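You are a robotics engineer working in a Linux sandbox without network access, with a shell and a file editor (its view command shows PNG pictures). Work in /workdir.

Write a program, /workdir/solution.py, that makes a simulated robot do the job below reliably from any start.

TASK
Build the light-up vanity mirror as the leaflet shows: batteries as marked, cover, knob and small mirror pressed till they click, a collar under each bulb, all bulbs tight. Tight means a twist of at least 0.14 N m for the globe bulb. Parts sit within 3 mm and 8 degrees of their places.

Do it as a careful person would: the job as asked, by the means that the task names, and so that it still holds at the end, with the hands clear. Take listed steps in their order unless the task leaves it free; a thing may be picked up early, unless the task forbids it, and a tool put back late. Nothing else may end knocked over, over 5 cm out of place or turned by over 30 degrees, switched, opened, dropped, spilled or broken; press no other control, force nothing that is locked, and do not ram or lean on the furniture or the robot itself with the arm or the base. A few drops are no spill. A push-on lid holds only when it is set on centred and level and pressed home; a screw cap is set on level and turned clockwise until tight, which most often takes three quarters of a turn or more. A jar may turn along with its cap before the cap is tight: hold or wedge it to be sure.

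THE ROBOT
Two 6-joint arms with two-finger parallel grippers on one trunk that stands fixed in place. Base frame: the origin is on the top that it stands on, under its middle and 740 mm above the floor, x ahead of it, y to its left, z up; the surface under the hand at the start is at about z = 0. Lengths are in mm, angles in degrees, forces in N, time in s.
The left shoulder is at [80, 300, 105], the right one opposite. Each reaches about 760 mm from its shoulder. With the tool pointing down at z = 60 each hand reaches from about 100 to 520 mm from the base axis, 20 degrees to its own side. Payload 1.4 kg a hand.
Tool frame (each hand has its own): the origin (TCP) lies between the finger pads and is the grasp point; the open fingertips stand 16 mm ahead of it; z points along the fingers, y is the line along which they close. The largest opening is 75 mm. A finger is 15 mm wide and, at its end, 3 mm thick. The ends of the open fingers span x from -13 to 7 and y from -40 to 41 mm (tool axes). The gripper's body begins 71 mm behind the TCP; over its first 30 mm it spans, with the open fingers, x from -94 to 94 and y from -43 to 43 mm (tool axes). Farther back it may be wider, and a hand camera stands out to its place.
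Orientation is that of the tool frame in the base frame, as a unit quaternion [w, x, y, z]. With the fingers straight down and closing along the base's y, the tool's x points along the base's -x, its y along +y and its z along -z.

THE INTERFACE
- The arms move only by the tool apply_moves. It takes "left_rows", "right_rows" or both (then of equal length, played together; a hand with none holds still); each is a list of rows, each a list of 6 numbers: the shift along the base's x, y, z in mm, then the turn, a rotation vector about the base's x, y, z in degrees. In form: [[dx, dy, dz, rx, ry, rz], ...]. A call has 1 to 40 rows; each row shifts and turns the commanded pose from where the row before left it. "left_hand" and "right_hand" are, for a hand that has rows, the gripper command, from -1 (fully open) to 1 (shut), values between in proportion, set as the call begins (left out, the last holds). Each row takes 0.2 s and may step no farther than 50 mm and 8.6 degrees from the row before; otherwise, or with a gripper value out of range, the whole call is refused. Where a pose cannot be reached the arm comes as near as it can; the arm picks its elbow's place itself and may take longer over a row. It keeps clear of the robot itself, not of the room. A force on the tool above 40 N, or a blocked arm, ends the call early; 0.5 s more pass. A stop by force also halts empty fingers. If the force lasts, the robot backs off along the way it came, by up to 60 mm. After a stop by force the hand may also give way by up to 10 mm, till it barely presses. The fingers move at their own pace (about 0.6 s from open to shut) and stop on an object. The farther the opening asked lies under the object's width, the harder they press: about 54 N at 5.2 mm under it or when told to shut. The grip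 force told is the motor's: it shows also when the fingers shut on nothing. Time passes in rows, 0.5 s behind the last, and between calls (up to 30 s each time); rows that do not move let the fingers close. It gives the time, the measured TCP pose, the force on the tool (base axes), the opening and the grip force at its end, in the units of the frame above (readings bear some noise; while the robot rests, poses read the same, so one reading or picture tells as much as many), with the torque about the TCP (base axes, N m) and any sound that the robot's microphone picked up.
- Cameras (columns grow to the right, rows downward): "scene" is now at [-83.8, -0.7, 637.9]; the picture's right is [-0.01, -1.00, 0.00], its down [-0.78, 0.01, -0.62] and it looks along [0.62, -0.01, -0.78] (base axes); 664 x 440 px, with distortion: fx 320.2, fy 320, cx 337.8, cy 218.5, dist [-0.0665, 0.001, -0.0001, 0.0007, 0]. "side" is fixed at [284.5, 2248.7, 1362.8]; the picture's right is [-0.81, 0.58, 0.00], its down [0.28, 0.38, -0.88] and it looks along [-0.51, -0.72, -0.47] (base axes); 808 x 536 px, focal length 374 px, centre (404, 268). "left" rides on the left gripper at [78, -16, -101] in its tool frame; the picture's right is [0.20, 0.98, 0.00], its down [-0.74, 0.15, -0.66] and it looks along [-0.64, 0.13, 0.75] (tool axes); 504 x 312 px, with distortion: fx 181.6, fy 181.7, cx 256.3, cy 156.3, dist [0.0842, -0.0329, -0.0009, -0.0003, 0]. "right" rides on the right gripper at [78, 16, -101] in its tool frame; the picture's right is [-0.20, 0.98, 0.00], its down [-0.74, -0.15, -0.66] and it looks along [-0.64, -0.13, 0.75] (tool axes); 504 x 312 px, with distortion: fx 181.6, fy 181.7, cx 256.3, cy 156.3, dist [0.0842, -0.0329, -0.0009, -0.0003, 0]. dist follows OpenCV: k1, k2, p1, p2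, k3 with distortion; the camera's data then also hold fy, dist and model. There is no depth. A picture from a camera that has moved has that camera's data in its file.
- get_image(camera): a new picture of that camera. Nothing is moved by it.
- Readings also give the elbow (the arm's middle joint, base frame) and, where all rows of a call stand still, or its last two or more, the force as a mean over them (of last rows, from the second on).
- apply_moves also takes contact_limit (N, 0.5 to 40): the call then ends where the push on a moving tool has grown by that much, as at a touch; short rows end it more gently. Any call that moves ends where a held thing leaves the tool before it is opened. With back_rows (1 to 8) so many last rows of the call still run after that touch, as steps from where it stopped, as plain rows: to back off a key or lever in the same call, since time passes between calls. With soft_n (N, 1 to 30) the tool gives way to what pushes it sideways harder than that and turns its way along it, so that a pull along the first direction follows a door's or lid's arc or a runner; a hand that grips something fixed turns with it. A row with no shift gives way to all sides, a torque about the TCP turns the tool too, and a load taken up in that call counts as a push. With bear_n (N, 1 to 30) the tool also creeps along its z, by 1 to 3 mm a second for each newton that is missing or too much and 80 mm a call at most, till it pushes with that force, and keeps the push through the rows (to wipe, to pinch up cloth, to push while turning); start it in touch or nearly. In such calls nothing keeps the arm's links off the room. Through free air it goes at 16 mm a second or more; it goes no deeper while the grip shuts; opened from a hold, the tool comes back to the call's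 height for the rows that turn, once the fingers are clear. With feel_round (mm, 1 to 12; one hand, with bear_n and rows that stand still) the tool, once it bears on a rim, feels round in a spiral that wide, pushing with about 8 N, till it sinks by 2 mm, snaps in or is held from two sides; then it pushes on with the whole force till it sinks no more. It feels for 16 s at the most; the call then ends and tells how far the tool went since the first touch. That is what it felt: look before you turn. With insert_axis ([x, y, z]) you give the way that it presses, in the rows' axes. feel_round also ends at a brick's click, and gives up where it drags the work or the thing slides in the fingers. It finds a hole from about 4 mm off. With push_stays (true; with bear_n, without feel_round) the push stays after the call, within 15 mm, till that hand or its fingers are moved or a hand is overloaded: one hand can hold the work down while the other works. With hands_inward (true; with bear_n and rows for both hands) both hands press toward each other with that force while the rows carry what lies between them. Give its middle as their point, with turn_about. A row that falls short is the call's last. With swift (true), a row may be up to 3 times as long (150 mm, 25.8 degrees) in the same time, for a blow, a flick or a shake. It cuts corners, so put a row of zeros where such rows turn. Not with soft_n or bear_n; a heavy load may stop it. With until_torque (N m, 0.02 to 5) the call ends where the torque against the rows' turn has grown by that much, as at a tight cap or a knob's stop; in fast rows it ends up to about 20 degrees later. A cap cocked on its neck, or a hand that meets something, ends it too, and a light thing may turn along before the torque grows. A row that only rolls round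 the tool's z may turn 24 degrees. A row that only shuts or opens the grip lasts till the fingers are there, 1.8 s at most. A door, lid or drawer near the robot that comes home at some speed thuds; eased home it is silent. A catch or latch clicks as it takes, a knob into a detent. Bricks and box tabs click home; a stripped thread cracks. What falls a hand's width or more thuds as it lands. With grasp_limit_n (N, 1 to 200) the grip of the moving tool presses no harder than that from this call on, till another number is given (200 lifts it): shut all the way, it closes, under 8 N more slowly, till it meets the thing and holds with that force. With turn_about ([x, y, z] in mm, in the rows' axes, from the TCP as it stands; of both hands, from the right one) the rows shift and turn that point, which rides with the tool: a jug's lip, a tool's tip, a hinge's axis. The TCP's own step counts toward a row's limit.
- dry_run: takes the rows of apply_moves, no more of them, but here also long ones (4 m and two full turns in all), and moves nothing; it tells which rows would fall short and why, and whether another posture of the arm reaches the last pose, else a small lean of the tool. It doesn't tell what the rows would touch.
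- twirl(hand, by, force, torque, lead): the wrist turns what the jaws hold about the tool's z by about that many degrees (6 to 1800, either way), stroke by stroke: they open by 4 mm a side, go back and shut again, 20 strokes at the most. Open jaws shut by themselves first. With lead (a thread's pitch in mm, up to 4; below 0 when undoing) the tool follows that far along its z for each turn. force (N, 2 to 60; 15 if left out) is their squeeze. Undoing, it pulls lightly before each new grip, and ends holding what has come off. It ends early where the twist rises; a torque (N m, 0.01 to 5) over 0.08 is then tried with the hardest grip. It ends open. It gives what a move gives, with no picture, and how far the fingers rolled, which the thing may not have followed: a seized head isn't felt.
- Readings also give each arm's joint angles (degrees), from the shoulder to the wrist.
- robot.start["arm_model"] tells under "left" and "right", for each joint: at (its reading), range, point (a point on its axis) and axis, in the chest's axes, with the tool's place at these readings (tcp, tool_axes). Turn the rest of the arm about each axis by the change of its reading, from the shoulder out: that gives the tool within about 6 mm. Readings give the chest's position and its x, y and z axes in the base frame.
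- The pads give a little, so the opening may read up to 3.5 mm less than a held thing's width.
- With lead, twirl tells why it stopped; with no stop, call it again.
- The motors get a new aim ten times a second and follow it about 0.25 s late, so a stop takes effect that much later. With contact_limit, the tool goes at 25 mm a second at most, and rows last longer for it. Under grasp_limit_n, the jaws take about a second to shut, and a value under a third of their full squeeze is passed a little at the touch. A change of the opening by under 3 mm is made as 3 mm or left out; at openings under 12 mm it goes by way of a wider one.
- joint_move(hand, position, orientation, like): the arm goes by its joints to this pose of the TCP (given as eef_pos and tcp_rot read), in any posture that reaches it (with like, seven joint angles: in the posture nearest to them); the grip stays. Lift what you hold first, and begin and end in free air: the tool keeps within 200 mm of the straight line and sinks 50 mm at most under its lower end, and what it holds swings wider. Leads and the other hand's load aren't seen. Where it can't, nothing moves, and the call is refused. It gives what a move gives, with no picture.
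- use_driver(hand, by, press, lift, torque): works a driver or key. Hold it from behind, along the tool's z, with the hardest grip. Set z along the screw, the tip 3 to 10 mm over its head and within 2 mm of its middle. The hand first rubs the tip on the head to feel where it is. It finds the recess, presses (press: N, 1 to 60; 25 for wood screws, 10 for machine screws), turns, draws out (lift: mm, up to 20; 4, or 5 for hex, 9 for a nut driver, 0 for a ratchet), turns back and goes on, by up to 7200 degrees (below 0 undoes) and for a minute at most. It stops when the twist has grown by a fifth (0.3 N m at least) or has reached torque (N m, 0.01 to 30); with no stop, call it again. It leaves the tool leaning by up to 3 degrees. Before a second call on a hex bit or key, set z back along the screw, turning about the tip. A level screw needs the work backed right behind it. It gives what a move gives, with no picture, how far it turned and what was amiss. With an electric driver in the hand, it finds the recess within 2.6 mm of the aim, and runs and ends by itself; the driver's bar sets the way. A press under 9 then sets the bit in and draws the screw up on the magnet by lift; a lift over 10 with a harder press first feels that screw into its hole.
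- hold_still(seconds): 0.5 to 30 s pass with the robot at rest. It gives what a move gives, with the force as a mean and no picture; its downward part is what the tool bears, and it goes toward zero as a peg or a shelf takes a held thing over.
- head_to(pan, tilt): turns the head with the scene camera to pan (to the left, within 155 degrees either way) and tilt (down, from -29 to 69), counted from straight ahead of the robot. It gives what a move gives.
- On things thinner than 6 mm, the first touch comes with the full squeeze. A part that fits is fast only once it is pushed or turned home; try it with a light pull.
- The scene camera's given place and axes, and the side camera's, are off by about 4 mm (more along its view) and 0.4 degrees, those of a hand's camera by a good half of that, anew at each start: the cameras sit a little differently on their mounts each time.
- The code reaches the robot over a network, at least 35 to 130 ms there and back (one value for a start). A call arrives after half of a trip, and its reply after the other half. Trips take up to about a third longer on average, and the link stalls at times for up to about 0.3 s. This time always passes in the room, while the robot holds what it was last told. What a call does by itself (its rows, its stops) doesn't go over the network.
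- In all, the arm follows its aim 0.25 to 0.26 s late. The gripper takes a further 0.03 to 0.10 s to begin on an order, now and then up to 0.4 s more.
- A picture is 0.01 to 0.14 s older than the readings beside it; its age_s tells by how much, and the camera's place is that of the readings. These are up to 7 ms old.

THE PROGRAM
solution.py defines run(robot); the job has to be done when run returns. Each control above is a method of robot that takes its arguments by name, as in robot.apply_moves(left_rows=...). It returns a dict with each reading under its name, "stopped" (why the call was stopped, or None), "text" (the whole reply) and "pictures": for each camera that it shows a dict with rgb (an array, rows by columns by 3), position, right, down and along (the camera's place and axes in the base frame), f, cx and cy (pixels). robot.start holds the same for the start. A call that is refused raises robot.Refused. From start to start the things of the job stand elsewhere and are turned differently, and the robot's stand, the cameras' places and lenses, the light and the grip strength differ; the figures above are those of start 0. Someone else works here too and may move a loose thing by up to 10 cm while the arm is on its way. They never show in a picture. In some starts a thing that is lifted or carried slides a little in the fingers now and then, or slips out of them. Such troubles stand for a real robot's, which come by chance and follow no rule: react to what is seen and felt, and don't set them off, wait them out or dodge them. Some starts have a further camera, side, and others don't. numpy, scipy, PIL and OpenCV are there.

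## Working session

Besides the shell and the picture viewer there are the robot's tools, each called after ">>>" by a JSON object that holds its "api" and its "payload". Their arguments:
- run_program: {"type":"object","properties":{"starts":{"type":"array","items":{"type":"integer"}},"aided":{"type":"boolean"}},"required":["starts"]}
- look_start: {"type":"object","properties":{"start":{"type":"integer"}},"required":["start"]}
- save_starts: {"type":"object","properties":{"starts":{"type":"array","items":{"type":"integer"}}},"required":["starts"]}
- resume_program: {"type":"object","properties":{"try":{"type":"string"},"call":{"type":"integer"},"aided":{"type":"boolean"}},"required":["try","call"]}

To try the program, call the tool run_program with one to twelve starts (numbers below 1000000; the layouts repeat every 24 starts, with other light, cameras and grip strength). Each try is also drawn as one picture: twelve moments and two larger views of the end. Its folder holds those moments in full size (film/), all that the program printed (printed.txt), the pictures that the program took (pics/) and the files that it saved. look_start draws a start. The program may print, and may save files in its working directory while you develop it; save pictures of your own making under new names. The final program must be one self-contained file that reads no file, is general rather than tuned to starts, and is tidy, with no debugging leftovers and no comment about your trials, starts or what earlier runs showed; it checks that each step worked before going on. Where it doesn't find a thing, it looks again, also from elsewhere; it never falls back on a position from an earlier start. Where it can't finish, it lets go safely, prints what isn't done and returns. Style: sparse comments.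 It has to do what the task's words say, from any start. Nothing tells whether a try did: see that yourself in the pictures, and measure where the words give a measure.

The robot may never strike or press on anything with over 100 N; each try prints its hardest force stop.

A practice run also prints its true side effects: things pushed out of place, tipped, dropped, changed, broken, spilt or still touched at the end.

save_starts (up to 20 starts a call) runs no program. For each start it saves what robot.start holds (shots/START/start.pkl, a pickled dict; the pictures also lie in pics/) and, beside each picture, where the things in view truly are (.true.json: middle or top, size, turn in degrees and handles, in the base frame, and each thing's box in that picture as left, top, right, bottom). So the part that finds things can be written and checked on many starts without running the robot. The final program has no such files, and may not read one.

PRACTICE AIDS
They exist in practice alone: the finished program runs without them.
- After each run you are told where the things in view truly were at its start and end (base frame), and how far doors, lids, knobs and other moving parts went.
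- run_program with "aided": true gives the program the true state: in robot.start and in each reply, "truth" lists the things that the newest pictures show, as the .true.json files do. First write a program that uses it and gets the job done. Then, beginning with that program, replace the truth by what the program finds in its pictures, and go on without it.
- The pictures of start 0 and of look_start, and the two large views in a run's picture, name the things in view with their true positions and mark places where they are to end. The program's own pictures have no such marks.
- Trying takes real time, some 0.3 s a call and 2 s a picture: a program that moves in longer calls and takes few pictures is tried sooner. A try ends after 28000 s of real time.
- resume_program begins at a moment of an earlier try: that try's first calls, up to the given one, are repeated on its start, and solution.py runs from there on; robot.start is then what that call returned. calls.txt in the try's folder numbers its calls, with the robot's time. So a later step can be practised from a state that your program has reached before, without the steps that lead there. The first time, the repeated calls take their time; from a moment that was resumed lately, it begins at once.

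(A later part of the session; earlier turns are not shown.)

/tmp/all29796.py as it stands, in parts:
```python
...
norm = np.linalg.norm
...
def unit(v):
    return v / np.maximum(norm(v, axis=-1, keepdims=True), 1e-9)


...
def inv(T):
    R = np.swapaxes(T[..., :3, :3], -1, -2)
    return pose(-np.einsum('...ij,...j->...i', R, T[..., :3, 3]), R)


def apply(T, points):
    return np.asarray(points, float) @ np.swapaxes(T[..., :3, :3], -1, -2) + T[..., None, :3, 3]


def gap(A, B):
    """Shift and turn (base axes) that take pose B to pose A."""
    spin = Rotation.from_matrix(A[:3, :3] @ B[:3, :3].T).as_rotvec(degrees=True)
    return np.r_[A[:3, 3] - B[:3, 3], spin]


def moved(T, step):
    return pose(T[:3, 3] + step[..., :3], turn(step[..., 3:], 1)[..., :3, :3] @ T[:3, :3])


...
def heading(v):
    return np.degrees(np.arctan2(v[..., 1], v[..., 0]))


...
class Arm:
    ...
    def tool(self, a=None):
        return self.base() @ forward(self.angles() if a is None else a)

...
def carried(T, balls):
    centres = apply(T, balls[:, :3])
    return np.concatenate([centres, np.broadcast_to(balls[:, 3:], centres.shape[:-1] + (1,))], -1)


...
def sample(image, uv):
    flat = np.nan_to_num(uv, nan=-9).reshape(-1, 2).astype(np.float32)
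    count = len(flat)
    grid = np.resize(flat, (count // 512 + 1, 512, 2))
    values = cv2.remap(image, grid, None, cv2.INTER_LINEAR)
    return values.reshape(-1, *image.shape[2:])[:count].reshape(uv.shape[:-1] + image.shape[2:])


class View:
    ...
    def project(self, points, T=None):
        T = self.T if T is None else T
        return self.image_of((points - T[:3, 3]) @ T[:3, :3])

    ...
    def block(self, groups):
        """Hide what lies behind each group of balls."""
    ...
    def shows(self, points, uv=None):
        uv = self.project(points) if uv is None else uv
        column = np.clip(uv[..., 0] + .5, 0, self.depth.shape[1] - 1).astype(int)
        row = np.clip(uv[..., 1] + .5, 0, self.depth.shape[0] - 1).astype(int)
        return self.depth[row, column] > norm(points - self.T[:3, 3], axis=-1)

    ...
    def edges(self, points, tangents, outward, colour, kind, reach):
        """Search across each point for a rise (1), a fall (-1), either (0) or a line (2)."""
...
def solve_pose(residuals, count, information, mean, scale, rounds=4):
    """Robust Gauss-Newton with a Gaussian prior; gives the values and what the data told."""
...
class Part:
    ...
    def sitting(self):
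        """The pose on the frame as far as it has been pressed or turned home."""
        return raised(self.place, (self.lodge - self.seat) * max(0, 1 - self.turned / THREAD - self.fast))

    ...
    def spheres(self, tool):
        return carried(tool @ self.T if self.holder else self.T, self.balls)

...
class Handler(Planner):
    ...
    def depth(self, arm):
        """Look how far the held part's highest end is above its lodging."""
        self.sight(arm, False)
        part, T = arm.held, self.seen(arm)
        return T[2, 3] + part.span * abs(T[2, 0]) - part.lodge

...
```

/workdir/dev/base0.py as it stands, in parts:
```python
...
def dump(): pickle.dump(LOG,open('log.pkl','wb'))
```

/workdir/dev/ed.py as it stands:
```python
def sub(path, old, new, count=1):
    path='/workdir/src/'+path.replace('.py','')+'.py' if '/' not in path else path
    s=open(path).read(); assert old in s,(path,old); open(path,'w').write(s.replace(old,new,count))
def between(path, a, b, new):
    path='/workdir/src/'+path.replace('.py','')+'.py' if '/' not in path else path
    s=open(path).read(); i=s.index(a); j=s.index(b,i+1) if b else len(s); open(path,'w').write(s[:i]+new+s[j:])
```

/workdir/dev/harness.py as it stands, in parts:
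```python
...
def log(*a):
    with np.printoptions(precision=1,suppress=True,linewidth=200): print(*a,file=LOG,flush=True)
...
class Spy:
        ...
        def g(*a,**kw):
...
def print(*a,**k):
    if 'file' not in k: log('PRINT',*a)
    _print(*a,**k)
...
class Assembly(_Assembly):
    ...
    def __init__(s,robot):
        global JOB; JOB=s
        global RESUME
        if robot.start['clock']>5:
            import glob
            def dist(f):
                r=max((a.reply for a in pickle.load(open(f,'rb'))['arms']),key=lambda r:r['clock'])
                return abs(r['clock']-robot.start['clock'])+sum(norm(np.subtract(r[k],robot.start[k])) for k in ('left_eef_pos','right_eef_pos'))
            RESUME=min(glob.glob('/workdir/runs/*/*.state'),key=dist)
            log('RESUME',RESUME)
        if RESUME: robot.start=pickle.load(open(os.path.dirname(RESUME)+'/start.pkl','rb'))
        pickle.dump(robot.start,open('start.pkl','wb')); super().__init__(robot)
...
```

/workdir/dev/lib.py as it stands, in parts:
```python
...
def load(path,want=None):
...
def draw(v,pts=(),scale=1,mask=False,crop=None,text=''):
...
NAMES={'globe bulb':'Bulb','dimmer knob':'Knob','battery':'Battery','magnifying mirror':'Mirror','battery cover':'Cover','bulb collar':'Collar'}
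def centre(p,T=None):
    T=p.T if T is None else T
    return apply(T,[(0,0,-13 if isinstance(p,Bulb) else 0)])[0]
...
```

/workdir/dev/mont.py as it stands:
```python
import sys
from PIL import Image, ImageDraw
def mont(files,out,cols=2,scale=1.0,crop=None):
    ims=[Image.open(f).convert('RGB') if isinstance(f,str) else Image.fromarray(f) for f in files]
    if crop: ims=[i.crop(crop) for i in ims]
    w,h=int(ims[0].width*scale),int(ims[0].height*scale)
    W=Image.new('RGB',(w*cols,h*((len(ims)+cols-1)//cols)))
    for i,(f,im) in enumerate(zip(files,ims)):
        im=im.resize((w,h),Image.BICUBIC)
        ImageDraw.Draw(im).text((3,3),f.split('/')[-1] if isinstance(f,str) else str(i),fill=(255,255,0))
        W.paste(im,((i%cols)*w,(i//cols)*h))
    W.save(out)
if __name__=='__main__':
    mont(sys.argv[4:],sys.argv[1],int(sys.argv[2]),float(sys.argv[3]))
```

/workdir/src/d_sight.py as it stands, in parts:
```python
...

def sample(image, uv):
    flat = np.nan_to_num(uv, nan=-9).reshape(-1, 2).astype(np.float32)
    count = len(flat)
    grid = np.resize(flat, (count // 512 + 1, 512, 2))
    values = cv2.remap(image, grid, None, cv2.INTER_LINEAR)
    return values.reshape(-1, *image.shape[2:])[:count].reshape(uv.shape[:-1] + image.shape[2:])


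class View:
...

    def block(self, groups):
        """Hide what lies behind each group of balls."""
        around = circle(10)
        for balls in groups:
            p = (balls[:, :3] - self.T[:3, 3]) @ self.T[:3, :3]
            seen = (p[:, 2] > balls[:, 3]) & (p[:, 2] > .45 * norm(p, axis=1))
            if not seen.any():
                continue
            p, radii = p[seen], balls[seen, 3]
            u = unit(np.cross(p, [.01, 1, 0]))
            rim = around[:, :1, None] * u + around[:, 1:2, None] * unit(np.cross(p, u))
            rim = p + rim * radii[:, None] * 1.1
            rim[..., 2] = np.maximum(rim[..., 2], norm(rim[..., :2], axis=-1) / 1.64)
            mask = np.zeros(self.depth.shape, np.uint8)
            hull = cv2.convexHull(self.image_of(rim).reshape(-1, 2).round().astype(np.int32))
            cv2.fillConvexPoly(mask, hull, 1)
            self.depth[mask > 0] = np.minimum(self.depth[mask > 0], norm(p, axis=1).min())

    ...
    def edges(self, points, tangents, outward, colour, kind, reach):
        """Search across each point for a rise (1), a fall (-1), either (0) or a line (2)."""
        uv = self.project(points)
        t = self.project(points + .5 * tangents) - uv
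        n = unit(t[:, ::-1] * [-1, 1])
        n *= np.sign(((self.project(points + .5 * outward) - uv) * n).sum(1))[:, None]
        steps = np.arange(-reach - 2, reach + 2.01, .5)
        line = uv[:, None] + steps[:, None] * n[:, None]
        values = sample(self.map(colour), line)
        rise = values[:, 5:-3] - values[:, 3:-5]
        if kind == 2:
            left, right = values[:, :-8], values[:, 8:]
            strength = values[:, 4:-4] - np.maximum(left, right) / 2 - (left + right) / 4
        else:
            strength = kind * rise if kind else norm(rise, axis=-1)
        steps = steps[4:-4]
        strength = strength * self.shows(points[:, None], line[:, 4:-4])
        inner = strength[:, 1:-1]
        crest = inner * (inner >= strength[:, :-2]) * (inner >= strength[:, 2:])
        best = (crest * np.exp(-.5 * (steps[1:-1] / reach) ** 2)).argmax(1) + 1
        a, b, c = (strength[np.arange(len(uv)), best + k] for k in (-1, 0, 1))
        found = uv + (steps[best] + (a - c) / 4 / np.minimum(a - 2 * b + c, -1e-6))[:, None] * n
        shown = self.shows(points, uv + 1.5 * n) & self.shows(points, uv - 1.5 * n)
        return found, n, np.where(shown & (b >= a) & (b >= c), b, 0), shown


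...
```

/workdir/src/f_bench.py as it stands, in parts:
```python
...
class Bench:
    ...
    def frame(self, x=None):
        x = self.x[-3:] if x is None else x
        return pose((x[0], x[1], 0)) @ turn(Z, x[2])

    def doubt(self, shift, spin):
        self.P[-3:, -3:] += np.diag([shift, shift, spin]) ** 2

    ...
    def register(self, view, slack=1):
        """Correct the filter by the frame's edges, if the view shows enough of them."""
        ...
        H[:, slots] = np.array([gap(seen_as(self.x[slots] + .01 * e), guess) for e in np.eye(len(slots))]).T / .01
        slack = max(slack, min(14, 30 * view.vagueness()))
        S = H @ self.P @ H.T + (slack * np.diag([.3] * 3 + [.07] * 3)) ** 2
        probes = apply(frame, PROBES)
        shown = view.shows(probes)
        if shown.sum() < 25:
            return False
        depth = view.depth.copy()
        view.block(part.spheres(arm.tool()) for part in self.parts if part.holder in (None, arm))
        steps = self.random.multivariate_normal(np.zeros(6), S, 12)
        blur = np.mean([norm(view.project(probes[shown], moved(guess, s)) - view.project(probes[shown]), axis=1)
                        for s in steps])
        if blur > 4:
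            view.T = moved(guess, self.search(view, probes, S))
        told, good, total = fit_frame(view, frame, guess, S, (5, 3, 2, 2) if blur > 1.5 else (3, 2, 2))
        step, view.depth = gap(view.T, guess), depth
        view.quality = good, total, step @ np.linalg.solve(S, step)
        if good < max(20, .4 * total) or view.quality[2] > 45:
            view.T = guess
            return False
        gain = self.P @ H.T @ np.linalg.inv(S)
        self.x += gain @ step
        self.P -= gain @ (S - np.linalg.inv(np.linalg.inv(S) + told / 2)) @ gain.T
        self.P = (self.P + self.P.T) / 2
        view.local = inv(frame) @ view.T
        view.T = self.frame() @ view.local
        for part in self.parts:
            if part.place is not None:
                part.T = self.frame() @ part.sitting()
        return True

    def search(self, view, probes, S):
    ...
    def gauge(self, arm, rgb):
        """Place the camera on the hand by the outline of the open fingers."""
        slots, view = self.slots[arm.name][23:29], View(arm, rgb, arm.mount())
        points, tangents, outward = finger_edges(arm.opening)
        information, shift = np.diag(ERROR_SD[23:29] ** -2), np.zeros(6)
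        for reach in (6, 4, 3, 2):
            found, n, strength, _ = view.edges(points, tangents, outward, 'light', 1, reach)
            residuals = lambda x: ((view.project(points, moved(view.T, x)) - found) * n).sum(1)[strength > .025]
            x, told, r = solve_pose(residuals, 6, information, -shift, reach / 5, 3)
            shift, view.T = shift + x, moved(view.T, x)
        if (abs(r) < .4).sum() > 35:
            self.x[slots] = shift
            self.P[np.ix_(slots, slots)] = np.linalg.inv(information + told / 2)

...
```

```bash
cd /workdir; cat dev/lib.py; python - <<'E'
import pickle
for s,rng in ((7,(940,950)),(7,(979,990)),(11,(466,476)),(11,(1212,1222)),(20,(1073,1100))):
    D=pickle.load(open(f'runs/034_start{s}/log.pkl','rb'))
    for v in D['views']:
        if rng[0]<=v['n']<=rng[1]: print(s,v['n'],v['h'],v['held'],v['quality'],v['local'] is not None, v['state'][0].round(0))
E
```

```text
import sys,time,pickle,glob,os
os.chdir('/workdir'); sys.path.insert(0,'dev')
_f=f'/tmp/all{os.getpid()}.py'; open(_f,'w').write(''.join(open(f).read() for f in sorted(glob.glob('src/[a-z]_*.py'))+['dev/fake.py']).replace('~keep','np.logical_not(keep)')); exec(compile(open(_f).read(),_f,'exec'))
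np.set_printoptions(precision=2,suppress=True,linewidth=220)
from mont import mont
from PIL import Image
import types
sys.modules['kit']=_m=types.ModuleType('kit'); _m.__dict__.update({c.__name__:c for c in (Battery,Cover,Knob,Mirror,Collar,Bulb,Arm,Seat,Grasp)})
def load(path,want=None):
    if not path.startswith('runs'): path='runs/%03d_start%s'%(int(path.split('/')[0]),path.split('/')[1])
    D=pickle.load(open(path+'/log.pkl','rb')); seed=int(path.split('start')[-1]); R=Fake(seed); B=Assembly(R)
    B.x[:]=D['x'];B.P=D['P'];B.board=D['board']; V={}; B.surveyed=True
    for a,w,l,m in zip(B.arms,D['white'],D['lens'],D['mount']): a.white,a.lens,a.given_mount=w,l,m
    fs=sorted((f for f in glob.glob(path+'/pics/*.png') if not os.path.basename(f).startswith('000_')),key=lambda f:int(os.path.basename(f).split('_')[0]))
    fs=fs[len(fs)-len(D['views']):] if len(fs)>=len(D['views']) else fs
    for d,f in zip(D['views'],fs):
        if want and not want(d): continue
        rgb=np.array(Image.open(f).convert('RGB'))
        a=B.arms[d['h']=='right']; v=View(a,rgb,d['T']); v.raw=rgb; v.depth=cv2.imdecode(d['depth'],-1).astype(np.float32); v.file=f
        for k in ('state','opening','local','quality','truth','n','fits','held','mount'): setattr(v,k,d[k])
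        v.frame=d.get('frame'); v.extra=d.get('extra'); V[v.n]=v
    B.W=B.board@inv(R.F); B.F=R.F
    return D,B,V
def draw(v,pts=(),scale=1,mask=False,crop=None,text=''):
    im=v.raw.copy()
    if mask: im[v.depth<1000,2]=160
    im=cv2.resize(im,None,fx=scale,fy=scale,interpolation=cv2.INTER_CUBIC)
    for P,c in pts:
        for u in (v.project(P) if P.shape[-1]==3 else P).reshape(-1,2): cv2.circle(im,tuple((((u+.5)*scale-.5)*8).astype(int)),6,c,-1,cv2.LINE_AA,3)
    if crop is not None:
        u=(v.project(np.array(crop[0]))+.5)*scale; h=crop[1]; im=cv2.getRectSubPix(im,(2*h,2*h),(float(round(u[0]))+.5,float(round(u[1]))+.5))
    if text: cv2.putText(im,text,(2,im.shape[0]-4),0,.4,(255,255,0))
    return im
NAMES={'globe bulb':'Bulb','dimmer knob':'Knob','battery':'Battery','magnifying mirror':'Mirror','battery cover':'Cover','bulb collar':'Collar'}
def centre(p,T=None):
    T=p.T if T is None else T
    return apply(T,[(0,0,-13 if isinstance(p,Bulb) else 0)])[0]
def marks_of(v,p,T=None):
    P,t,o=p.outline(p.T if T is None else T,v.T[:3,3]); f,nn,st,shown=v.edges(P,t,o,'tones',0,2); r=((f-v.project(P))*nn).sum(1); g=st>.022
    return [(P[g&(abs(r)<.7)],(0,255,0)),(P[g&(abs(r)>=.7)],(0,120,255)),(P[shown&~g],(255,0,0))]
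def fitcrop(v,scale=3,h=130,k=0,outline=True,full=False):
    if not v.fits: return draw(v,[],scale,crop=None if full else (v.T[:3,3]+v.T[:3,2]*100,h),text=str(v.n))
    n,Tc,sh=v.fits[k]; p=globals()[n](v.T@Tc)
    return draw(v,marks_of(v,p) if outline else [],scale,crop=None if full else (centre(p),h),text=f'{v.n} {n} {sh:.2f} reg{v.local is not None}')
7 940 left bulb (0, 0, 0) False [ 21.  48. -34.  69. -32. -31.]
7 942 left bulb (np.int64(11), np.int64(116), np.float64(5.505576704567171)) False [-76.  33. -16.  73.  59. -94.]
7 979 left bulb (0, 0, 0) False [ 18.  52. -44.  77. -18. -41.]
7 981 left bulb (np.int64(16), np.int64(78), np.float64(1.332094054123773)) False [-76.  33. -14.  71.  62. -93.]
11 466 right collar (0, 0, 0) False [ -5. -14.  42.  53.  -2.  23.]
11 468 right collar (np.int64(54), np.int64(139), np.float64(2.292837265587765)) False [ 46.  46. -43.  78.   5. -11.]
11 1212 right bulb (0, 0, 0) False [54. 13. 22. 73.  9. 25.]
11 1214 right bulb (np.int64(24), np.int64(115), np.float64(12.339139438510665)) False [56. -5. 37.  4. -8. 10.]
20 1073 left bulb (np.int64(34), np.int64(82), np.float64(1.4335154403924255)) True [-69.  38. -30.  81.  46. -77.]
20 1089 left bulb (np.int64(16), np.int64(114), np.float64(11.06212570703044)) False [-71.  37. -25.  78.  51. -79.]
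20 1100 left None (np.int64(102), np.int64(114), np.float64(0.2718898451459572)) True [-64.  -3.   6.  69.  24.  96.]
```

```bash
cd /workdir; cat > dev/r1.py <<'E'
exec(open('dev/lib.py').read())
ims=[]
for path,idx in eval(sys.argv[1]).items():
    D,B,V=load(path,lambda d:d['n'] in idx)
    for i in idx:
        v=V[i]; pts=[(apply(v.frame,l[0]),c) for l,c in zip(FRAME_LINES,((255,0,0),(0,255,0),(0,120,255)))]
        ims.append(draw(v,pts,1.5,text=f'{path} {i} {v.quality[:2]}',mask=True))
mont(ims,'v/a.png',2,1)
E
python dev/r1.py "{'34/7':[942,981],'34/11':[468,1214],'34/20':[1073,1089]}"
```

```text
(no output)
```

View /workdir/v/a.png

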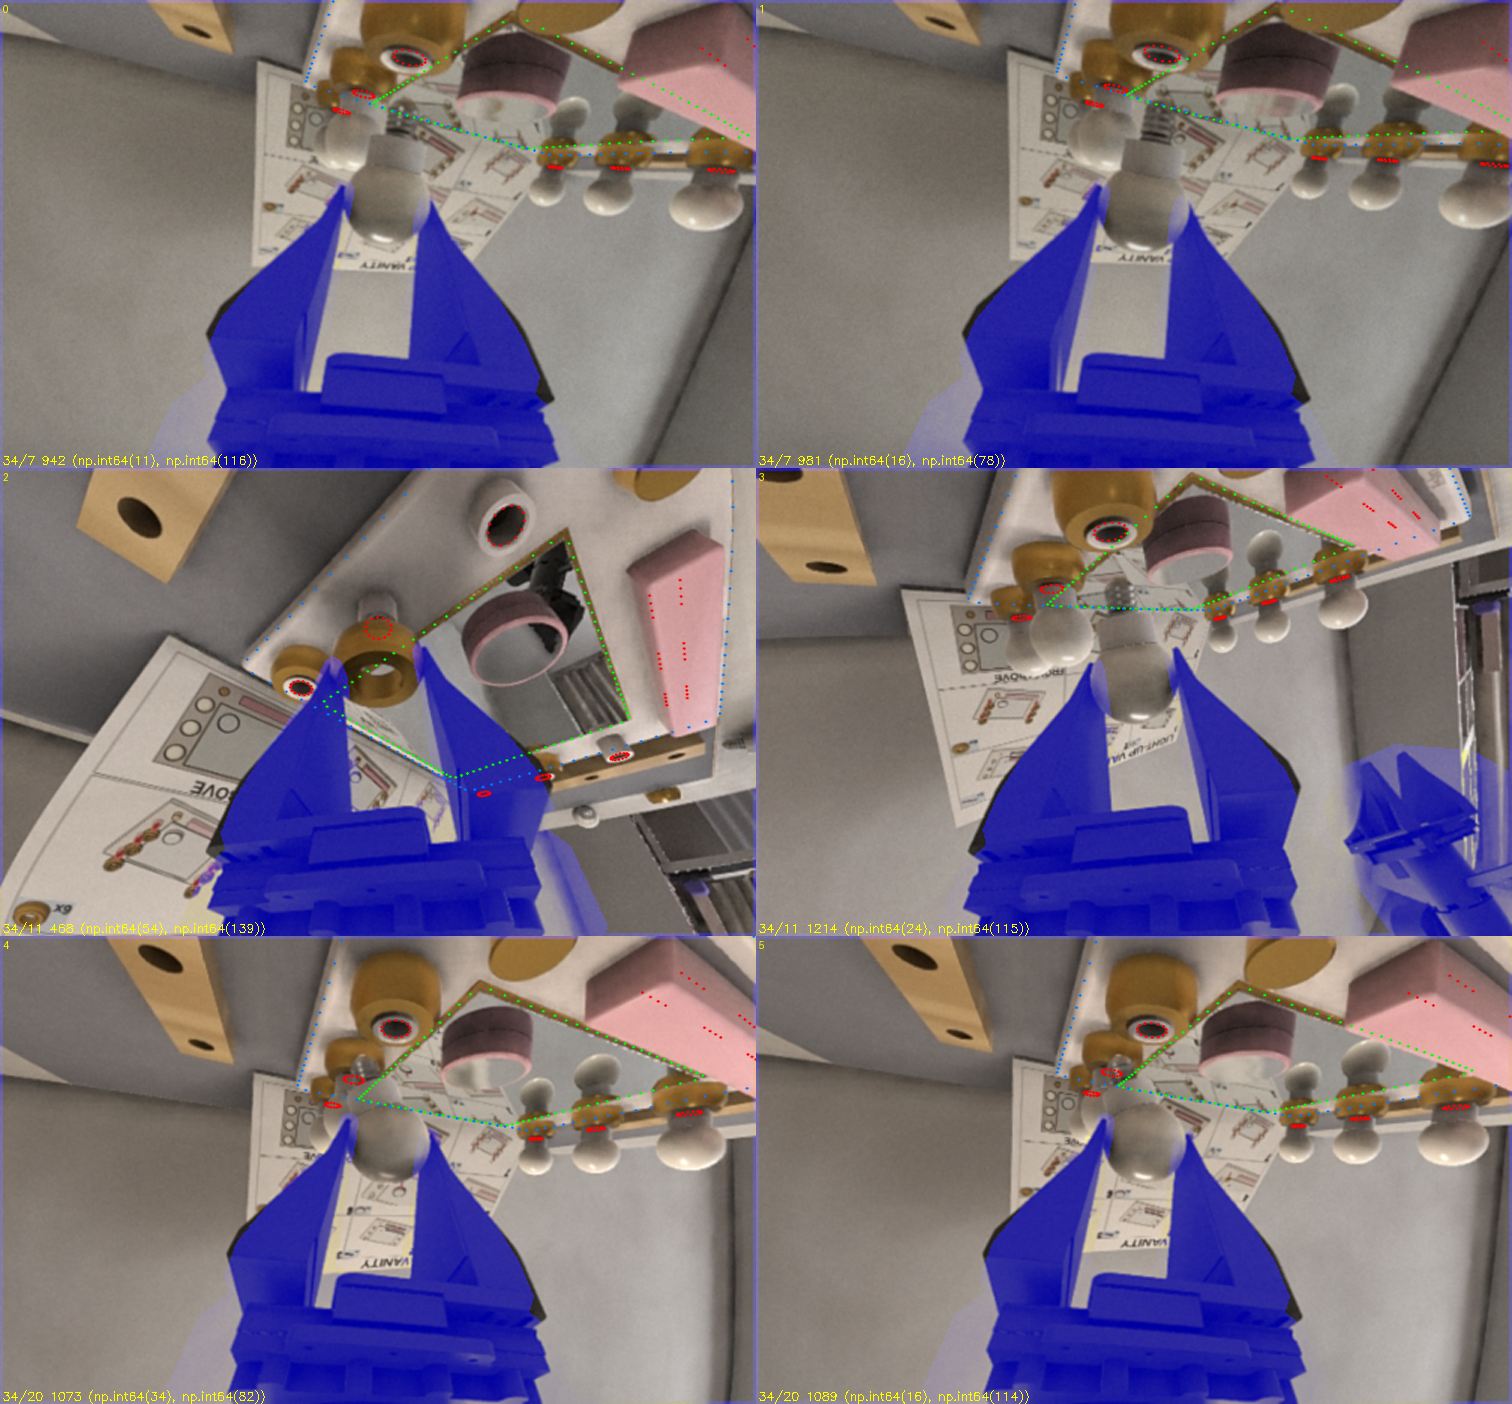

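```bash
cd /workdir; cat > dev/r2.py <<'E'
exec(open('dev/lib.py').read())
def parts_of(path,n):
    d='runs/%03d_start%s'%(int(path.split('/')[0]),path.split('/')[1])
    k=max(k for k in (int(os.path.basename(f).split('.')[0]) for f in glob.glob(d+'/*.state')) if k<=n)
    return pickle.load(open(f'{d}/{k}.state','rb'))
ims=[]
for path,idx in eval(sys.argv[1]).items():
    D,B,V=load(path,lambda d:d['n'] in idx)
    for i in idx:
        v=V[i]; st=parts_of(path,i); fr=v.frame
        B.x[:]=st['x']; B.x[-3:]=[*fr[:2,3],heading(fr[:3,0])]; B.P=st['P'].copy(); B.parts=[p for p in st['parts'] if p.place is not None]
        for p in B.parts: p.T=fr@p.sitting()
        v.block(p.spheres(None) for p in B.parts)
        if v.held:
            K={'bulb':Bulb,'collar':Collar}[v.held]; prev=[w for w in D['views'] if w['n']<i and w['fits']][-1]
            T=v.T@prev['fits'][0][1]; v.block([carried(T,K.balls)])
        for sl in (1,5):
            B.x[:]=st['x']; B.x[-3:]=[*fr[:2,3],heading(fr[:3,0])]; B.P=st['P'].copy()
            ok=B.register(v,sl); print(path,i,sl,ok,v.quality)
            if sl==1:
                pts=[]; F=B.frame()
                for points,outward,colour,kind,least in FRAME_LINES:
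                    P,o=apply(F,points),outward@F[:3,:3].T
                    f,n,s,shown=v.edges(P,np.cross(o,Z),o,colour,kind,2)
                    if kind==-1: shown&=((v.T[:3,3]-P)*o).sum(1)<-10
                    r=((f-v.project(P))*n).sum(1); g=shown&(s>least)
                    pts+=[(P[g&(abs(r)<.5)],(0,255,0)),(P[g&(abs(r)>=.5)],(0,120,255)),(P[shown&~g],(255,0,0))]
                    print('   ',colour,kind,shown.sum(),g.sum(),(g&(abs(r)<.5)).sum())
                ims.append(draw(v,pts,1.5,text=f'{path} {i} {v.quality[:2]}',mask=True))
mont(ims,'v/a.png',2,1)
E
python dev/r2.py "{'34/7':[942,981],'34/11':[468,1214],'34/20':[1073,1089]}"
```

```text
34/7 942 1 False (np.int64(11), np.int64(116), np.float64(5.505576704567171))
    light 1 0 0 0
    warm 2 54 18 6
    light -1 16 5 3
34/7 942 5 False (np.int64(11), np.int64(116), np.float64(5.505576704567171))
34/7 981 1 False (np.int64(16), np.int64(78), np.float64(1.332094054123773))
    light 1 0 0 0
    warm 2 53 15 3
    light -1 16 5 2
34/7 981 5 False (np.int64(16), np.int64(78), np.float64(1.332094054123773))
34/11 468 1 False (np.int64(50), np.int64(138), np.float64(5.878117327818072))
    light 1 38 34 23
    warm 2 59 40 38
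    light -1 37 36 21
34/11 468 5 False (np.int64(52), np.int64(136), np.float64(5.967250772894383))
34/11 1214 1 False (np.int64(23), np.int64(77), np.float64(2.406804674546166))
    light 1 2 0 0
    warm 2 63 35 5
    light -1 13 6 0
34/11 1214 5 False (np.int64(30), np.int64(78), np.float64(3.4823738694654693))
34/20 1073 1 False (np.int64(33), np.int64(83), np.float64(2.2831449851216936))
    light 1 3 3 0
    warm 2 66 36 9
    light -1 14 3 0
34/20 1073 5 True (np.int64(38), np.int64(81), np.float64(4.503413996477278))
34/20 1089 1 False (np.int64(12), np.int64(67), np.float64(0.5996352789564521))
    light 1 1 1 0
    warm 2 51 23 8
    light -1 15 5 0
34/20 1089 5 False (np.int64(19), np.int64(66), np.float64(2.944638434027991))
```

View /workdir/v/a.png

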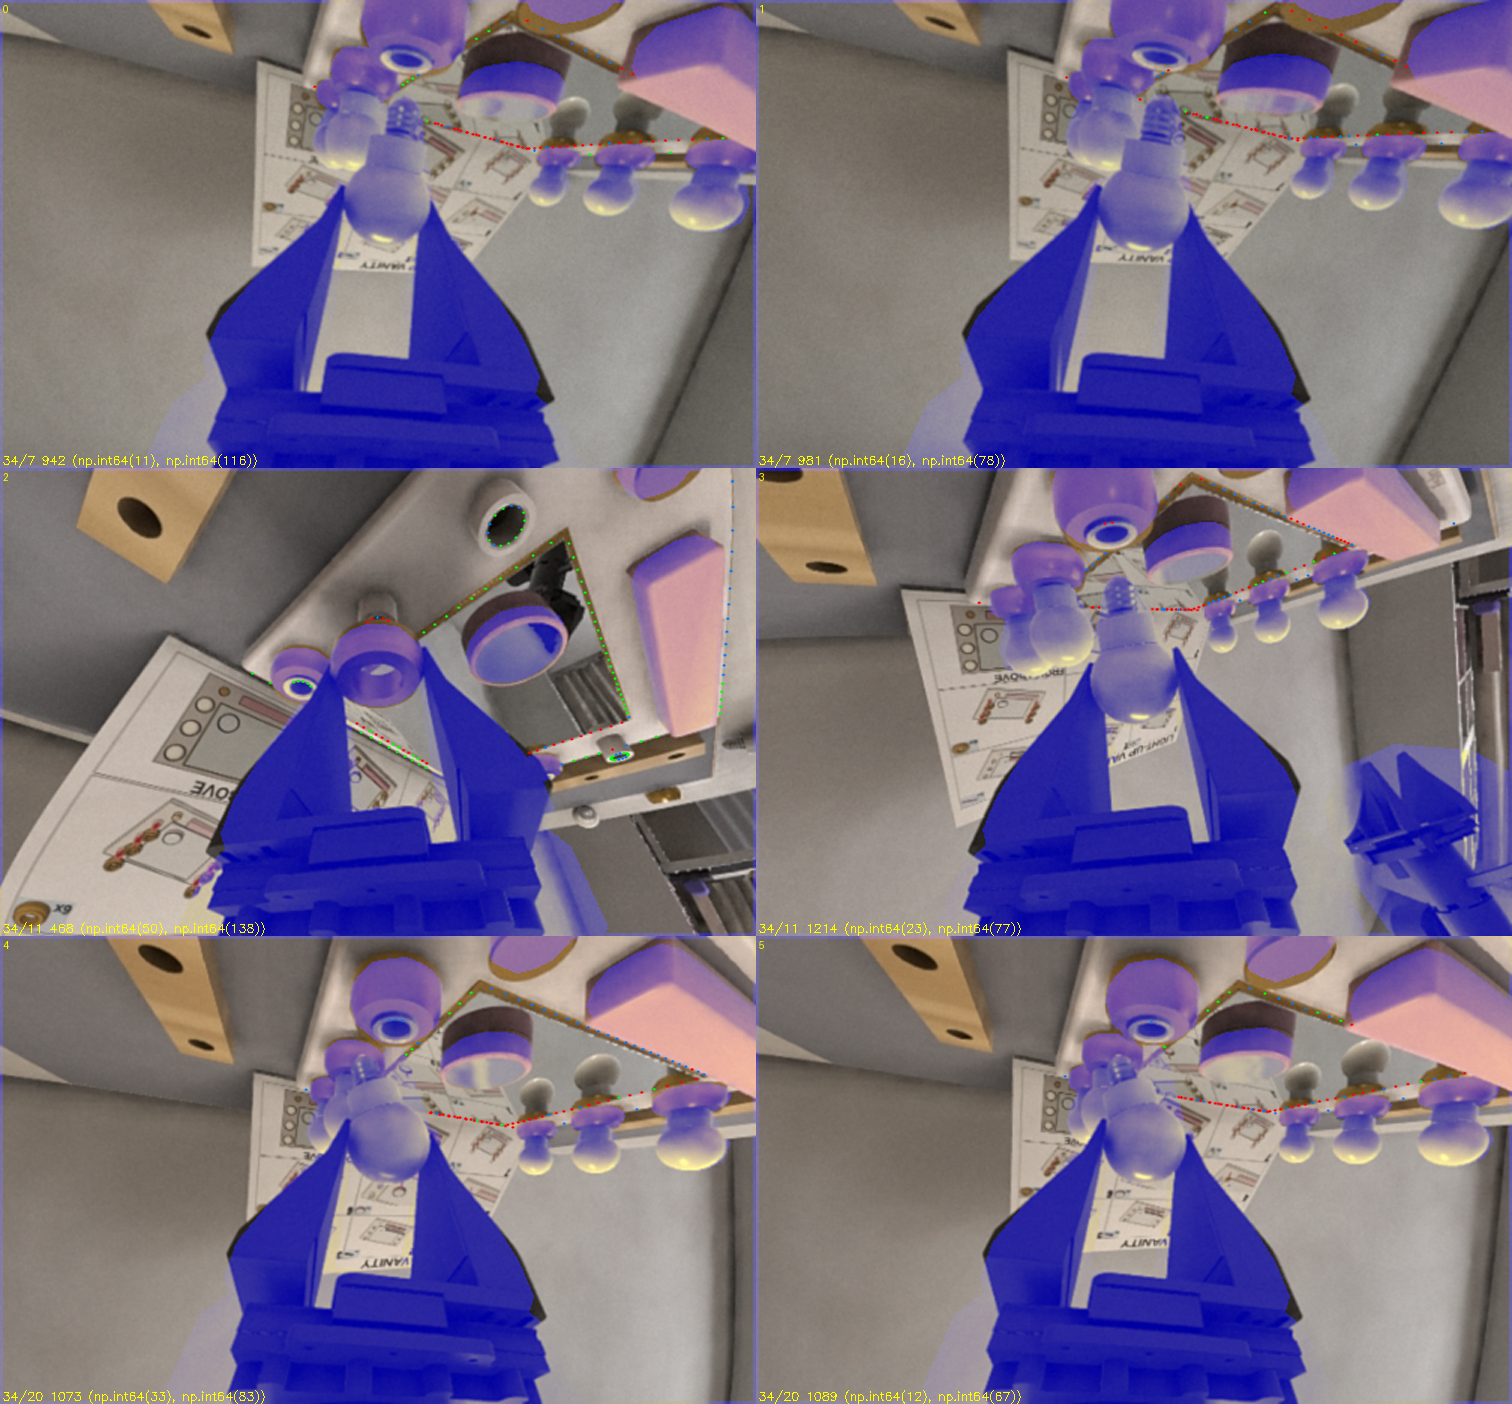

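```bash
cd /workdir; git -C /workdir status 2>/dev/null | head -1; cp -r src dev/src_034; cat > dev/r3.py <<'E'
exec(open('dev/lib.py').read())
FRT=np.array([(345,70),(295,220),(345,-230),(295,120),(345,20),(345,170),(345,120),(295,320),(295,520)])
out=[]
for path in ['34/7','34/11','34/18','34/20','30/13','29/17']:
    D,B,V=load(path,lambda d:d['held'] and d['fits'] and d['quality'][1]>0)
    d='runs/%03d_start%s'%(int(path.split('/')[0]),path.split('/')[1])
    states={int(os.path.basename(f).split('.')[0]):pickle.load(open(f,'rb')) for f in glob.glob(d+'/*.state')}
    org=np.r_[FRT[norm(FRT-B.board[:2,3],axis=1).argmin()],0]
    for i,v in V.items():
        st=states[max(k for k in states if k<=i)]; fr=v.frame
        name,Tc,sh=v.fits[0]; K=globals()[name]
        if K.name!=v.held: continue
        B.x[:]=st['x']; B.x[-3:]=[*fr[:2,3],heading(fr[:3,0])]; B.P=st['P'].copy(); B.parts=[p for p in st['parts'] if p.place is not None]
        for p in B.parts: p.T=fr@p.sitting()
        v.block([carried(v.T@Tc,K.balls)]); B.random=np.random.default_rng(0)
        c0=centre(K(inv(fr)@v.T@Tc))
        if abs(c0[0])>140 or abs(c0[1])>170: continue
        ok=B.register(v); q=v.quality
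        if not ok and q[1]>40:
            B.doubt(4,1.5); ok2=B.register(v,5) or B.register(v,14)
        else: ok2=ok
        c=centre(K(inv(B.frame())@v.T@Tc))
        ts=[np.array(t['centre'])-org for t in v.truth or [] if NAMES.get(t['name'])==name]
        fo=[np.array(t['centre'])[:2]-org[:2] for t in v.truth or [] if 'frame' in t['name'] or t['name']=='vanity mirror']
        if not ts: continue
        t=min(ts,key=lambda t:norm(t-c))
        out.append((path,i,name,ok,ok2,q[0],q[1],q[2],*(c-t),v.T[2,2]))
pickle.dump(out,open(sys.argv[1],'wb'))
for k in ('Battery','Cover','Knob','Mirror','Collar','Bulb'):
    o=[r for r in out if r[2]==k]; A=np.array([r[3:] for r in o],float)
    print(k,len(o),'ok %.2f ok2 %.2f share %.2f tot %.0f'%(A[:,0].mean(),A[:,1].mean(),(A[:,2]/(A[:,3]+1e-9)).mean(),A[:,3].mean()),'xy err med %.2f p90 %.2f'%tuple(np.percentile(norm(A[:,5:7],axis=1),[50,90])),'z %.2f %.2f'%tuple(np.percentile(abs(A[:,7]),[50,90])))
E
time python dev/r3.py /tmp/old.pkl
```

```text
Battery 59 ok 0.98 ok2 0.98 share 0.59 tot 105 xy err med 0.98 p90 2.27 z 1.05 2.16
Cover 54 ok 0.81 ok2 0.81 share 0.65 tot 88 xy err med 2.63 p90 5.58 z 1.96 3.08
Knob 12 ok 1.00 ok2 1.00 share 0.62 tot 105 xy err med 0.47 p90 1.13 z 0.61 1.61
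Mirror 9 ok 0.89 ok2 1.00 share 0.61 tot 176 xy err med 0.49 p90 0.87 z 1.08 2.01
Collar 109 ok 0.98 ok2 0.98 share 0.66 tot 98 xy err med 0.78 p90 1.65 z 0.82 1.87
Bulb 122 ok 0.74 ok2 0.84 share 0.50 tot 66 xy err med 1.39 p90 3.87 z 0.52 1.14
real	0m19.421s
user	0m18.281s
sys	0m0.740s
```

```bash
cd /workdir; python - <<'E'
exec(open('/workdir/dev/ed.py').read())
sub('d_sight','''    def block(self, groups):
        """Hide what lies behind each group of balls."""''','''    def block(self, groups, reckon=np.min):
        """Hide what lies behind each group of balls."""''')
sub('d_sight','np.minimum(self.depth[mask > 0], norm(p, axis=1).min())','np.minimum(self.depth[mask > 0], reckon(norm(p, axis=1)))')
sub('d_sight','''        n = unit(t[:, ::-1] * [-1, 1])
        n *= np.sign(((self.project(points + .5 * outward) - uv) * n).sum(1))[:, None]
        steps = np.arange(-reach - 2, reach + 2.01, .5)
        line = uv[:, None] + steps[:, None] * n[:, None]
''','''        n = unit(t[:, ::-1] * [-1, 1])
        width = 6 * ((self.project(points + .5 * outward) - uv) * n).sum(1)
        n *= np.sign(width)[:, None]
        stride = n * np.clip(abs(width) / 3, 1, 2.5 if kind == 2 else 1)[:, None]
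        steps = np.arange(-reach - 2, reach + 2.01, .5)
        line = uv[:, None] + steps[:, None] * stride[:, None]
''')
sub('d_sight','''np.minimum(a - 2 * b + c, -1e-6))[:, None] * n
        shown = self.shows(points, uv + 1.5 * n) & self.shows(points, uv - 1.5 * n)
''','''np.minimum(a - 2 * b + c, -1e-6))[:, None] * stride
        shown = self.shows(points, uv + 1.5 * n) & self.shows(points, uv - 1.5 * n) & (abs(width) > THIN * (kind == 2))
''')
sub('d_sight','''        residuals = lambda x: ((view.project(points, moved(view.T, x)) - found) * n).sum(1)
        x, told, r = solve_pose(residuals, 6, information, gap(guess''','''        n *= np.minimum(1, norm(points - view.T[:3, 3], axis=1) / NEAR)[:, None]
        residuals = lambda x: ((view.project(points, moved(view.T, x)) - found) * n).sum(1)
        x, told, r = solve_pose(residuals, 6, information, gap(guess''')
sub('d_sight','def sample(','THIN,NEAR=eval(os.environ.get("Q","1,165"))\ndef sample(')
sub('f_bench','''        view.block(part.spheres(arm.tool()) for part in self.parts if part.holder in (None, arm))
''','''        for part in self.parts:
            if part.holder in (None, arm):
                ringed = isinstance(part, Collar) and part.place is not None
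                view.block([part.spheres(arm.tool())], np.max if ringed else np.min)
''')
E
for q in 0,1 1,1 1,165 1.4,165 1,220; do echo $q; Q=$q python dev/r3.py /tmp/new.pkl; done
```

```text
0,1
Battery 59 ok 0.98 ok2 0.98 share 0.60 tot 106 xy err med 0.99 p90 2.21 z 1.08 2.15
Cover 54 ok 0.81 ok2 0.81 share 0.65 tot 88 xy err med 2.62 p90 5.62 z 1.97 3.08
Knob 12 ok 1.00 ok2 1.00 share 0.62 tot 105 xy err med 0.47 p90 1.13 z 0.61 1.61
Mirror 9 ok 0.89 ok2 1.00 share 0.61 tot 176 xy err med 0.52 p90 0.87 z 1.12 2.01
Collar 109 ok 0.96 ok2 0.97 share 0.65 tot 108 xy err med 0.80 p90 1.60 z 0.83 1.78
Bulb 122 ok 0.70 ok2 0.82 share 0.46 tot 98 xy err med 1.33 p90 3.76 z 0.50 1.06
1,1
Battery 59 ok 0.98 ok2 0.98 share 0.61 tot 103 xy err med 0.99 p90 2.21 z 1.08 2.15
Cover 54 ok 0.81 ok2 0.81 share 0.67 tot 85 xy err med 2.62 p90 5.62 z 1.97 3.08
Knob 12 ok 1.00 ok2 1.00 share 0.63 tot 103 xy err med 0.47 p90 1.13 z 0.61 1.61
Mirror 9 ok 1.00 ok2 1.00 share 0.66 tot 161 xy err med 0.52 p90 0.87 z 1.09 2.01
Collar 109 ok 0.98 ok2 0.98 share 0.68 tot 102 xy err med 0.76 p90 1.60 z 0.83 1.78
Bulb 122 ok 0.81 ok2 0.84 share 0.54 tot 80 xy err med 1.33 p90 3.46 z 0.49 1.00
1,165
Battery 59 ok 0.98 ok2 0.98 share 0.62 tot 103 xy err med 0.97 p90 2.21 z 1.09 2.10
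Cover 54 ok 0.81 ok2 0.81 share 0.67 tot 85 xy err med 2.63 p90 5.62 z 1.97 3.09
Knob 12 ok 1.00 ok2 1.00 share 0.62 tot 103 xy err med 0.44 p90 1.13 z 0.61 1.62
Mirror 9 ok 1.00 ok2 1.00 share 0.69 tot 161 xy err med 0.52 p90 0.89 z 1.08 1.99
Collar 109 ok 0.98 ok2 0.98 share 0.69 tot 102 xy err med 0.77 p90 1.63 z 0.83 1.80
Bulb 122 ok 0.81 ok2 0.86 share 0.55 tot 80 xy err med 1.34 p90 3.68 z 0.50 1.02
1.4,165
Battery 59 ok 0.98 ok2 0.98 share 0.68 tot 93 xy err med 0.97 p90 2.21 z 1.09 2.10
Cover 54 ok 0.83 ok2 0.83 share 0.70 tot 81 xy err med 2.63 p90 5.62 z 1.97 3.11
Knob 12 ok 1.00 ok2 1.00 share 0.69 tot 93 xy err med 0.44 p90 1.13 z 0.61 1.62
Mirror 9 ok 1.00 ok2 1.00 share 0.73 tot 153 xy err med 0.53 p90 0.89 z 1.07 1.99
Collar 109 ok 0.98 ok2 0.98 share 0.71 tot 99 xy err med 0.78 p90 1.61 z 0.83 1.81
Bulb 122 ok 0.84 ok2 0.87 share 0.56 tot 78 xy err med 1.35 p90 3.45 z 0.50 1.02
1,220
Battery 59 ok 0.98 ok2 0.98 share 0.63 tot 103 xy err med 0.98 p90 2.19 z 1.11 2.08
Cover 54 ok 0.81 ok2 0.81 share 0.69 tot 85 xy err med 2.64 p90 5.63 z 1.97 3.10
Knob 12 ok 1.00 ok2 1.00 share 0.63 tot 103 xy err med 0.45 p90 1.11 z 0.62 1.62
Mirror 9 ok 1.00 ok2 1.00 share 0.72 tot 161 xy err med 0.53 p90 0.91 z 1.06 2.00
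Collar 109 ok 0.98 ok2 0.98 share 0.70 tot 102 xy err med 0.78 p90 1.63 z 0.82 1.82
Bulb 122 ok 0.84 ok2 0.86 share 0.57 tot 80 xy err med 1.37 p90 3.75 z 0.51 0.97
```

```bash
cd /workdir; Q=1.4,200 python dev/r3.py /tmp/new.pkl >/dev/null; python - <<'E'
import pickle
for r in pickle.load(open('/tmp/new.pkl','rb')):
    if not r[3]: print(r[:5],*['%.1f'%x for x in r[5:]])
E
Q=1.4,200 python dev/r2.py "{'34/7':[942,981],'34/11':[468,1214],'34/20':[1073,1089]}"
```

```text
('34/7', 192, 'Cover', False, False) 49.0 82.0 1.0 1.1 -1.1 -0.2 -0.7
('34/7', 193, 'Cover', False, False) 50.0 82.0 0.4 1.0 -1.2 -0.4 -0.7
('34/7', 1059, 'Bulb', False, False) 13.0 46.0 3.9 0.8 1.6 0.8 -0.0
('34/11', 126, 'Battery', False, False) 18.0 66.0 2.6 -2.1 3.2 -2.0 -0.3
('34/11', 1066, 'Bulb', False, False) 6.0 64.0 0.7 0.3 -0.1 0.5 0.1
('34/11', 1087, 'Bulb', False, False) 3.0 55.0 0.3 1.3 1.7 0.8 0.1
('34/11', 1089, 'Bulb', False, False) 3.0 51.0 0.3 1.1 0.7 0.3 0.1
('34/11', 1091, 'Bulb', False, False) 4.0 44.0 0.3 -0.8 1.6 0.5 -0.0
('34/11', 1095, 'Bulb', False, False) 11.0 72.0 6.7 -1.3 1.3 -0.4 -0.1
('34/11', 1099, 'Bulb', False, False) 22.0 58.0 0.2 2.7 -0.3 0.3 -0.1
('34/11', 1254, 'Bulb', False, False) 10.0 55.0 0.3 1.3 -0.2 1.4 -0.0
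('34/18', 554, 'Collar', False, False) 26.0 71.0 1.0 -0.7 -1.8 1.4 -0.3
('34/18', 668, 'Bulb', False, True) 27.0 74.0 1.6 -0.2 1.9 0.6 0.1
('34/18', 1018, 'Bulb', False, False) 19.0 44.0 1.0 0.4 3.9 0.1 -0.1
('34/20', 197, 'Cover', False, False) 51.0 86.0 1.2 1.7 -0.5 -3.4 -0.7
('34/20', 667, 'Bulb', False, True) 39.0 99.0 0.2 1.0 0.4 1.2 0.1
('34/20', 867, 'Bulb', False, False) 24.0 64.0 2.4 0.4 -1.1 0.5 -0.2
('30/13', 409, 'Collar', False, False) 25.0 94.0 15.6 0.3 0.2 0.7 -0.6
('30/13', 874, 'Bulb', False, False) 18.0 65.0 2.5 0.7 -1.2 0.3 0.0
('30/13', 878, 'Bulb', False, False) 8.0 48.0 0.5 -0.0 -1.0 0.8 0.0
('30/13', 1008, 'Bulb', False, False) 13.0 38.0 3.1 1.2 0.3 -0.5 -0.2
('29/17', 336, 'Cover', False, False) 58.0 70.0 2.4 -0.5 3.3 -0.5 -1.0
('29/17', 338, 'Cover', False, False) 51.0 60.0 3.7 -1.1 3.7 -1.3 -1.0
('29/17', 365, 'Cover', False, False) 55.0 62.0 1.8 -0.2 2.3 -1.2 -1.0
('29/17', 388, 'Cover', False, False) 55.0 62.0 2.8 -0.9 2.6 -1.6 -1.0
('29/17', 403, 'Cover', False, False) 53.0 62.0 4.1 -0.2 2.3 -2.4 -1.0
('29/17', 408, 'Cover', False, False) 46.0 56.0 3.3 -0.7 1.7 -2.3 -1.0
('29/17', 1007, 'Bulb', False, True) 36.0 93.0 0.1 2.1 2.4 0.7 0.0
('29/17', 1093, 'Bulb', False, False) 6.0 63.0 0.1 0.6 0.0 0.6 -0.1
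('29/17', 1370, 'Bulb', False, False) 16.0 55.0 0.1 3.3 3.1 0.1 -0.1
34/7 942 1 False (np.int64(11), np.int64(116), np.float64(5.505576704567171))
    light 1 0 0 0
    warm 2 16 14 6
    light -1 16 5 3
34/7 942 5 False (np.int64(11), np.int64(116), np.float64(5.505576704567171))
34/7 981 1 False (np.int64(16), np.int64(78), np.float64(1.332094054123773))
    light 1 0 0 0
    warm 2 15 10 0
    light -1 16 5 2
34/7 981 5 False (np.int64(16), np.int64(78), np.float64(1.332094054123773))
34/11 468 1 True (np.int64(52), np.int64(121), np.float64(5.3277943456364865))
    light 1 45 35 19
    warm 2 38 33 28
    light -1 38 13 4
34/11 468 5 True (np.int64(53), np.int64(120), np.float64(5.279035517221533))
34/11 1214 1 True (np.int64(29), np.int64(47), np.float64(3.5297287307836633))
    light 1 2 2 0
    warm 2 31 27 25
    light -1 14 6 4
34/11 1214 5 True (np.int64(32), np.int64(49), np.float64(0.9834916399244247))
34/20 1073 1 True (np.int64(33), np.int64(47), np.float64(2.1736393008331967))
    light 1 3 3 3
    warm 2 29 29 28
    light -1 15 5 2
34/20 1073 5 True (np.int64(35), np.int64(47), np.float64(0.5598288427140715))
34/20 1089 1 False (np.int64(14), np.int64(29), np.float64(0.4116857013604413))
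    light 1 1 1 0
    warm 2 13 12 8
    light -1 15 5 0
34/20 1089 5 False (np.int64(18), np.int64(32), np.float64(1.1087307907040125))
```

```bash
cd /workdir; python - <<'E'
exec(open('/workdir/dev/ed.py').read())
sub('d_sight','(abs(width) > THIN * (kind == 2))','(abs(width) > {1:T1,2:THIN}.get(kind,0))')
sub('d_sight','THIN,NEAR=','THIN,NEAR,T1=')
sub('d_sight','"1,165"','"1.4,200,0.7"')
E
for q in 1.4,200,0 1.4,200,.7 1.4,200,1.1 ; do echo $q; Q=$q python dev/r3.py /tmp/new.pkl; done
```

```text
1.4,200,0
Battery 59 ok 0.98 ok2 0.98 share 0.69 tot 93 xy err med 0.98 p90 2.18 z 1.13 2.09
Cover 54 ok 0.83 ok2 0.83 share 0.71 tot 81 xy err med 2.64 p90 5.62 z 1.98 3.12
Knob 12 ok 1.00 ok2 1.00 share 0.70 tot 93 xy err med 0.43 p90 1.10 z 0.61 1.62
Mirror 9 ok 1.00 ok2 1.00 share 0.75 tot 153 xy err med 0.53 p90 0.91 z 1.07 1.98
Collar 109 ok 0.98 ok2 0.98 share 0.72 tot 99 xy err med 0.78 p90 1.60 z 0.82 1.80
Bulb 122 ok 0.85 ok2 0.88 share 0.57 tot 78 xy err med 1.36 p90 3.47 z 0.50 0.98
1.4,200,.7
Battery 59 ok 0.98 ok2 0.98 share 0.69 tot 91 xy err med 0.97 p90 2.18 z 1.13 2.09
Cover 54 ok 0.83 ok2 0.83 share 0.72 tot 80 xy err med 2.64 p90 5.62 z 1.98 3.10
Knob 12 ok 1.00 ok2 1.00 share 0.69 tot 92 xy err med 0.43 p90 1.10 z 0.61 1.62
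Mirror 9 ok 1.00 ok2 1.00 share 0.76 tot 144 xy err med 0.53 p90 0.90 z 1.07 1.98
Collar 109 ok 0.99 ok2 0.99 share 0.73 tot 95 xy err med 0.78 p90 1.60 z 0.81 1.80
Bulb 122 ok 0.89 ok2 0.89 share 0.67 tot 64 xy err med 1.40 p90 3.72 z 0.51 0.95
1.4,200,1.1
Battery 59 ok 0.98 ok2 0.98 share 0.71 tot 86 xy err med 0.95 p90 2.19 z 1.10 2.08
Cover 54 ok 0.83 ok2 0.83 share 0.73 tot 79 xy err med 2.64 p90 5.63 z 1.97 3.10
Knob 12 ok 1.00 ok2 1.00 share 0.72 tot 82 xy err med 0.44 p90 1.18 z 0.59 1.65
Mirror 9 ok 1.00 ok2 1.00 share 0.77 tot 140 xy err med 0.53 p90 0.91 z 1.06 1.99
Collar 109 ok 0.99 ok2 0.99 share 0.76 tot 89 xy err med 0.78 p90 1.58 z 0.81 1.81
Bulb 122 ok 0.89 ok2 0.89 share 0.69 tot 61 xy err med 1.40 p90 3.72 z 0.51 0.95
```

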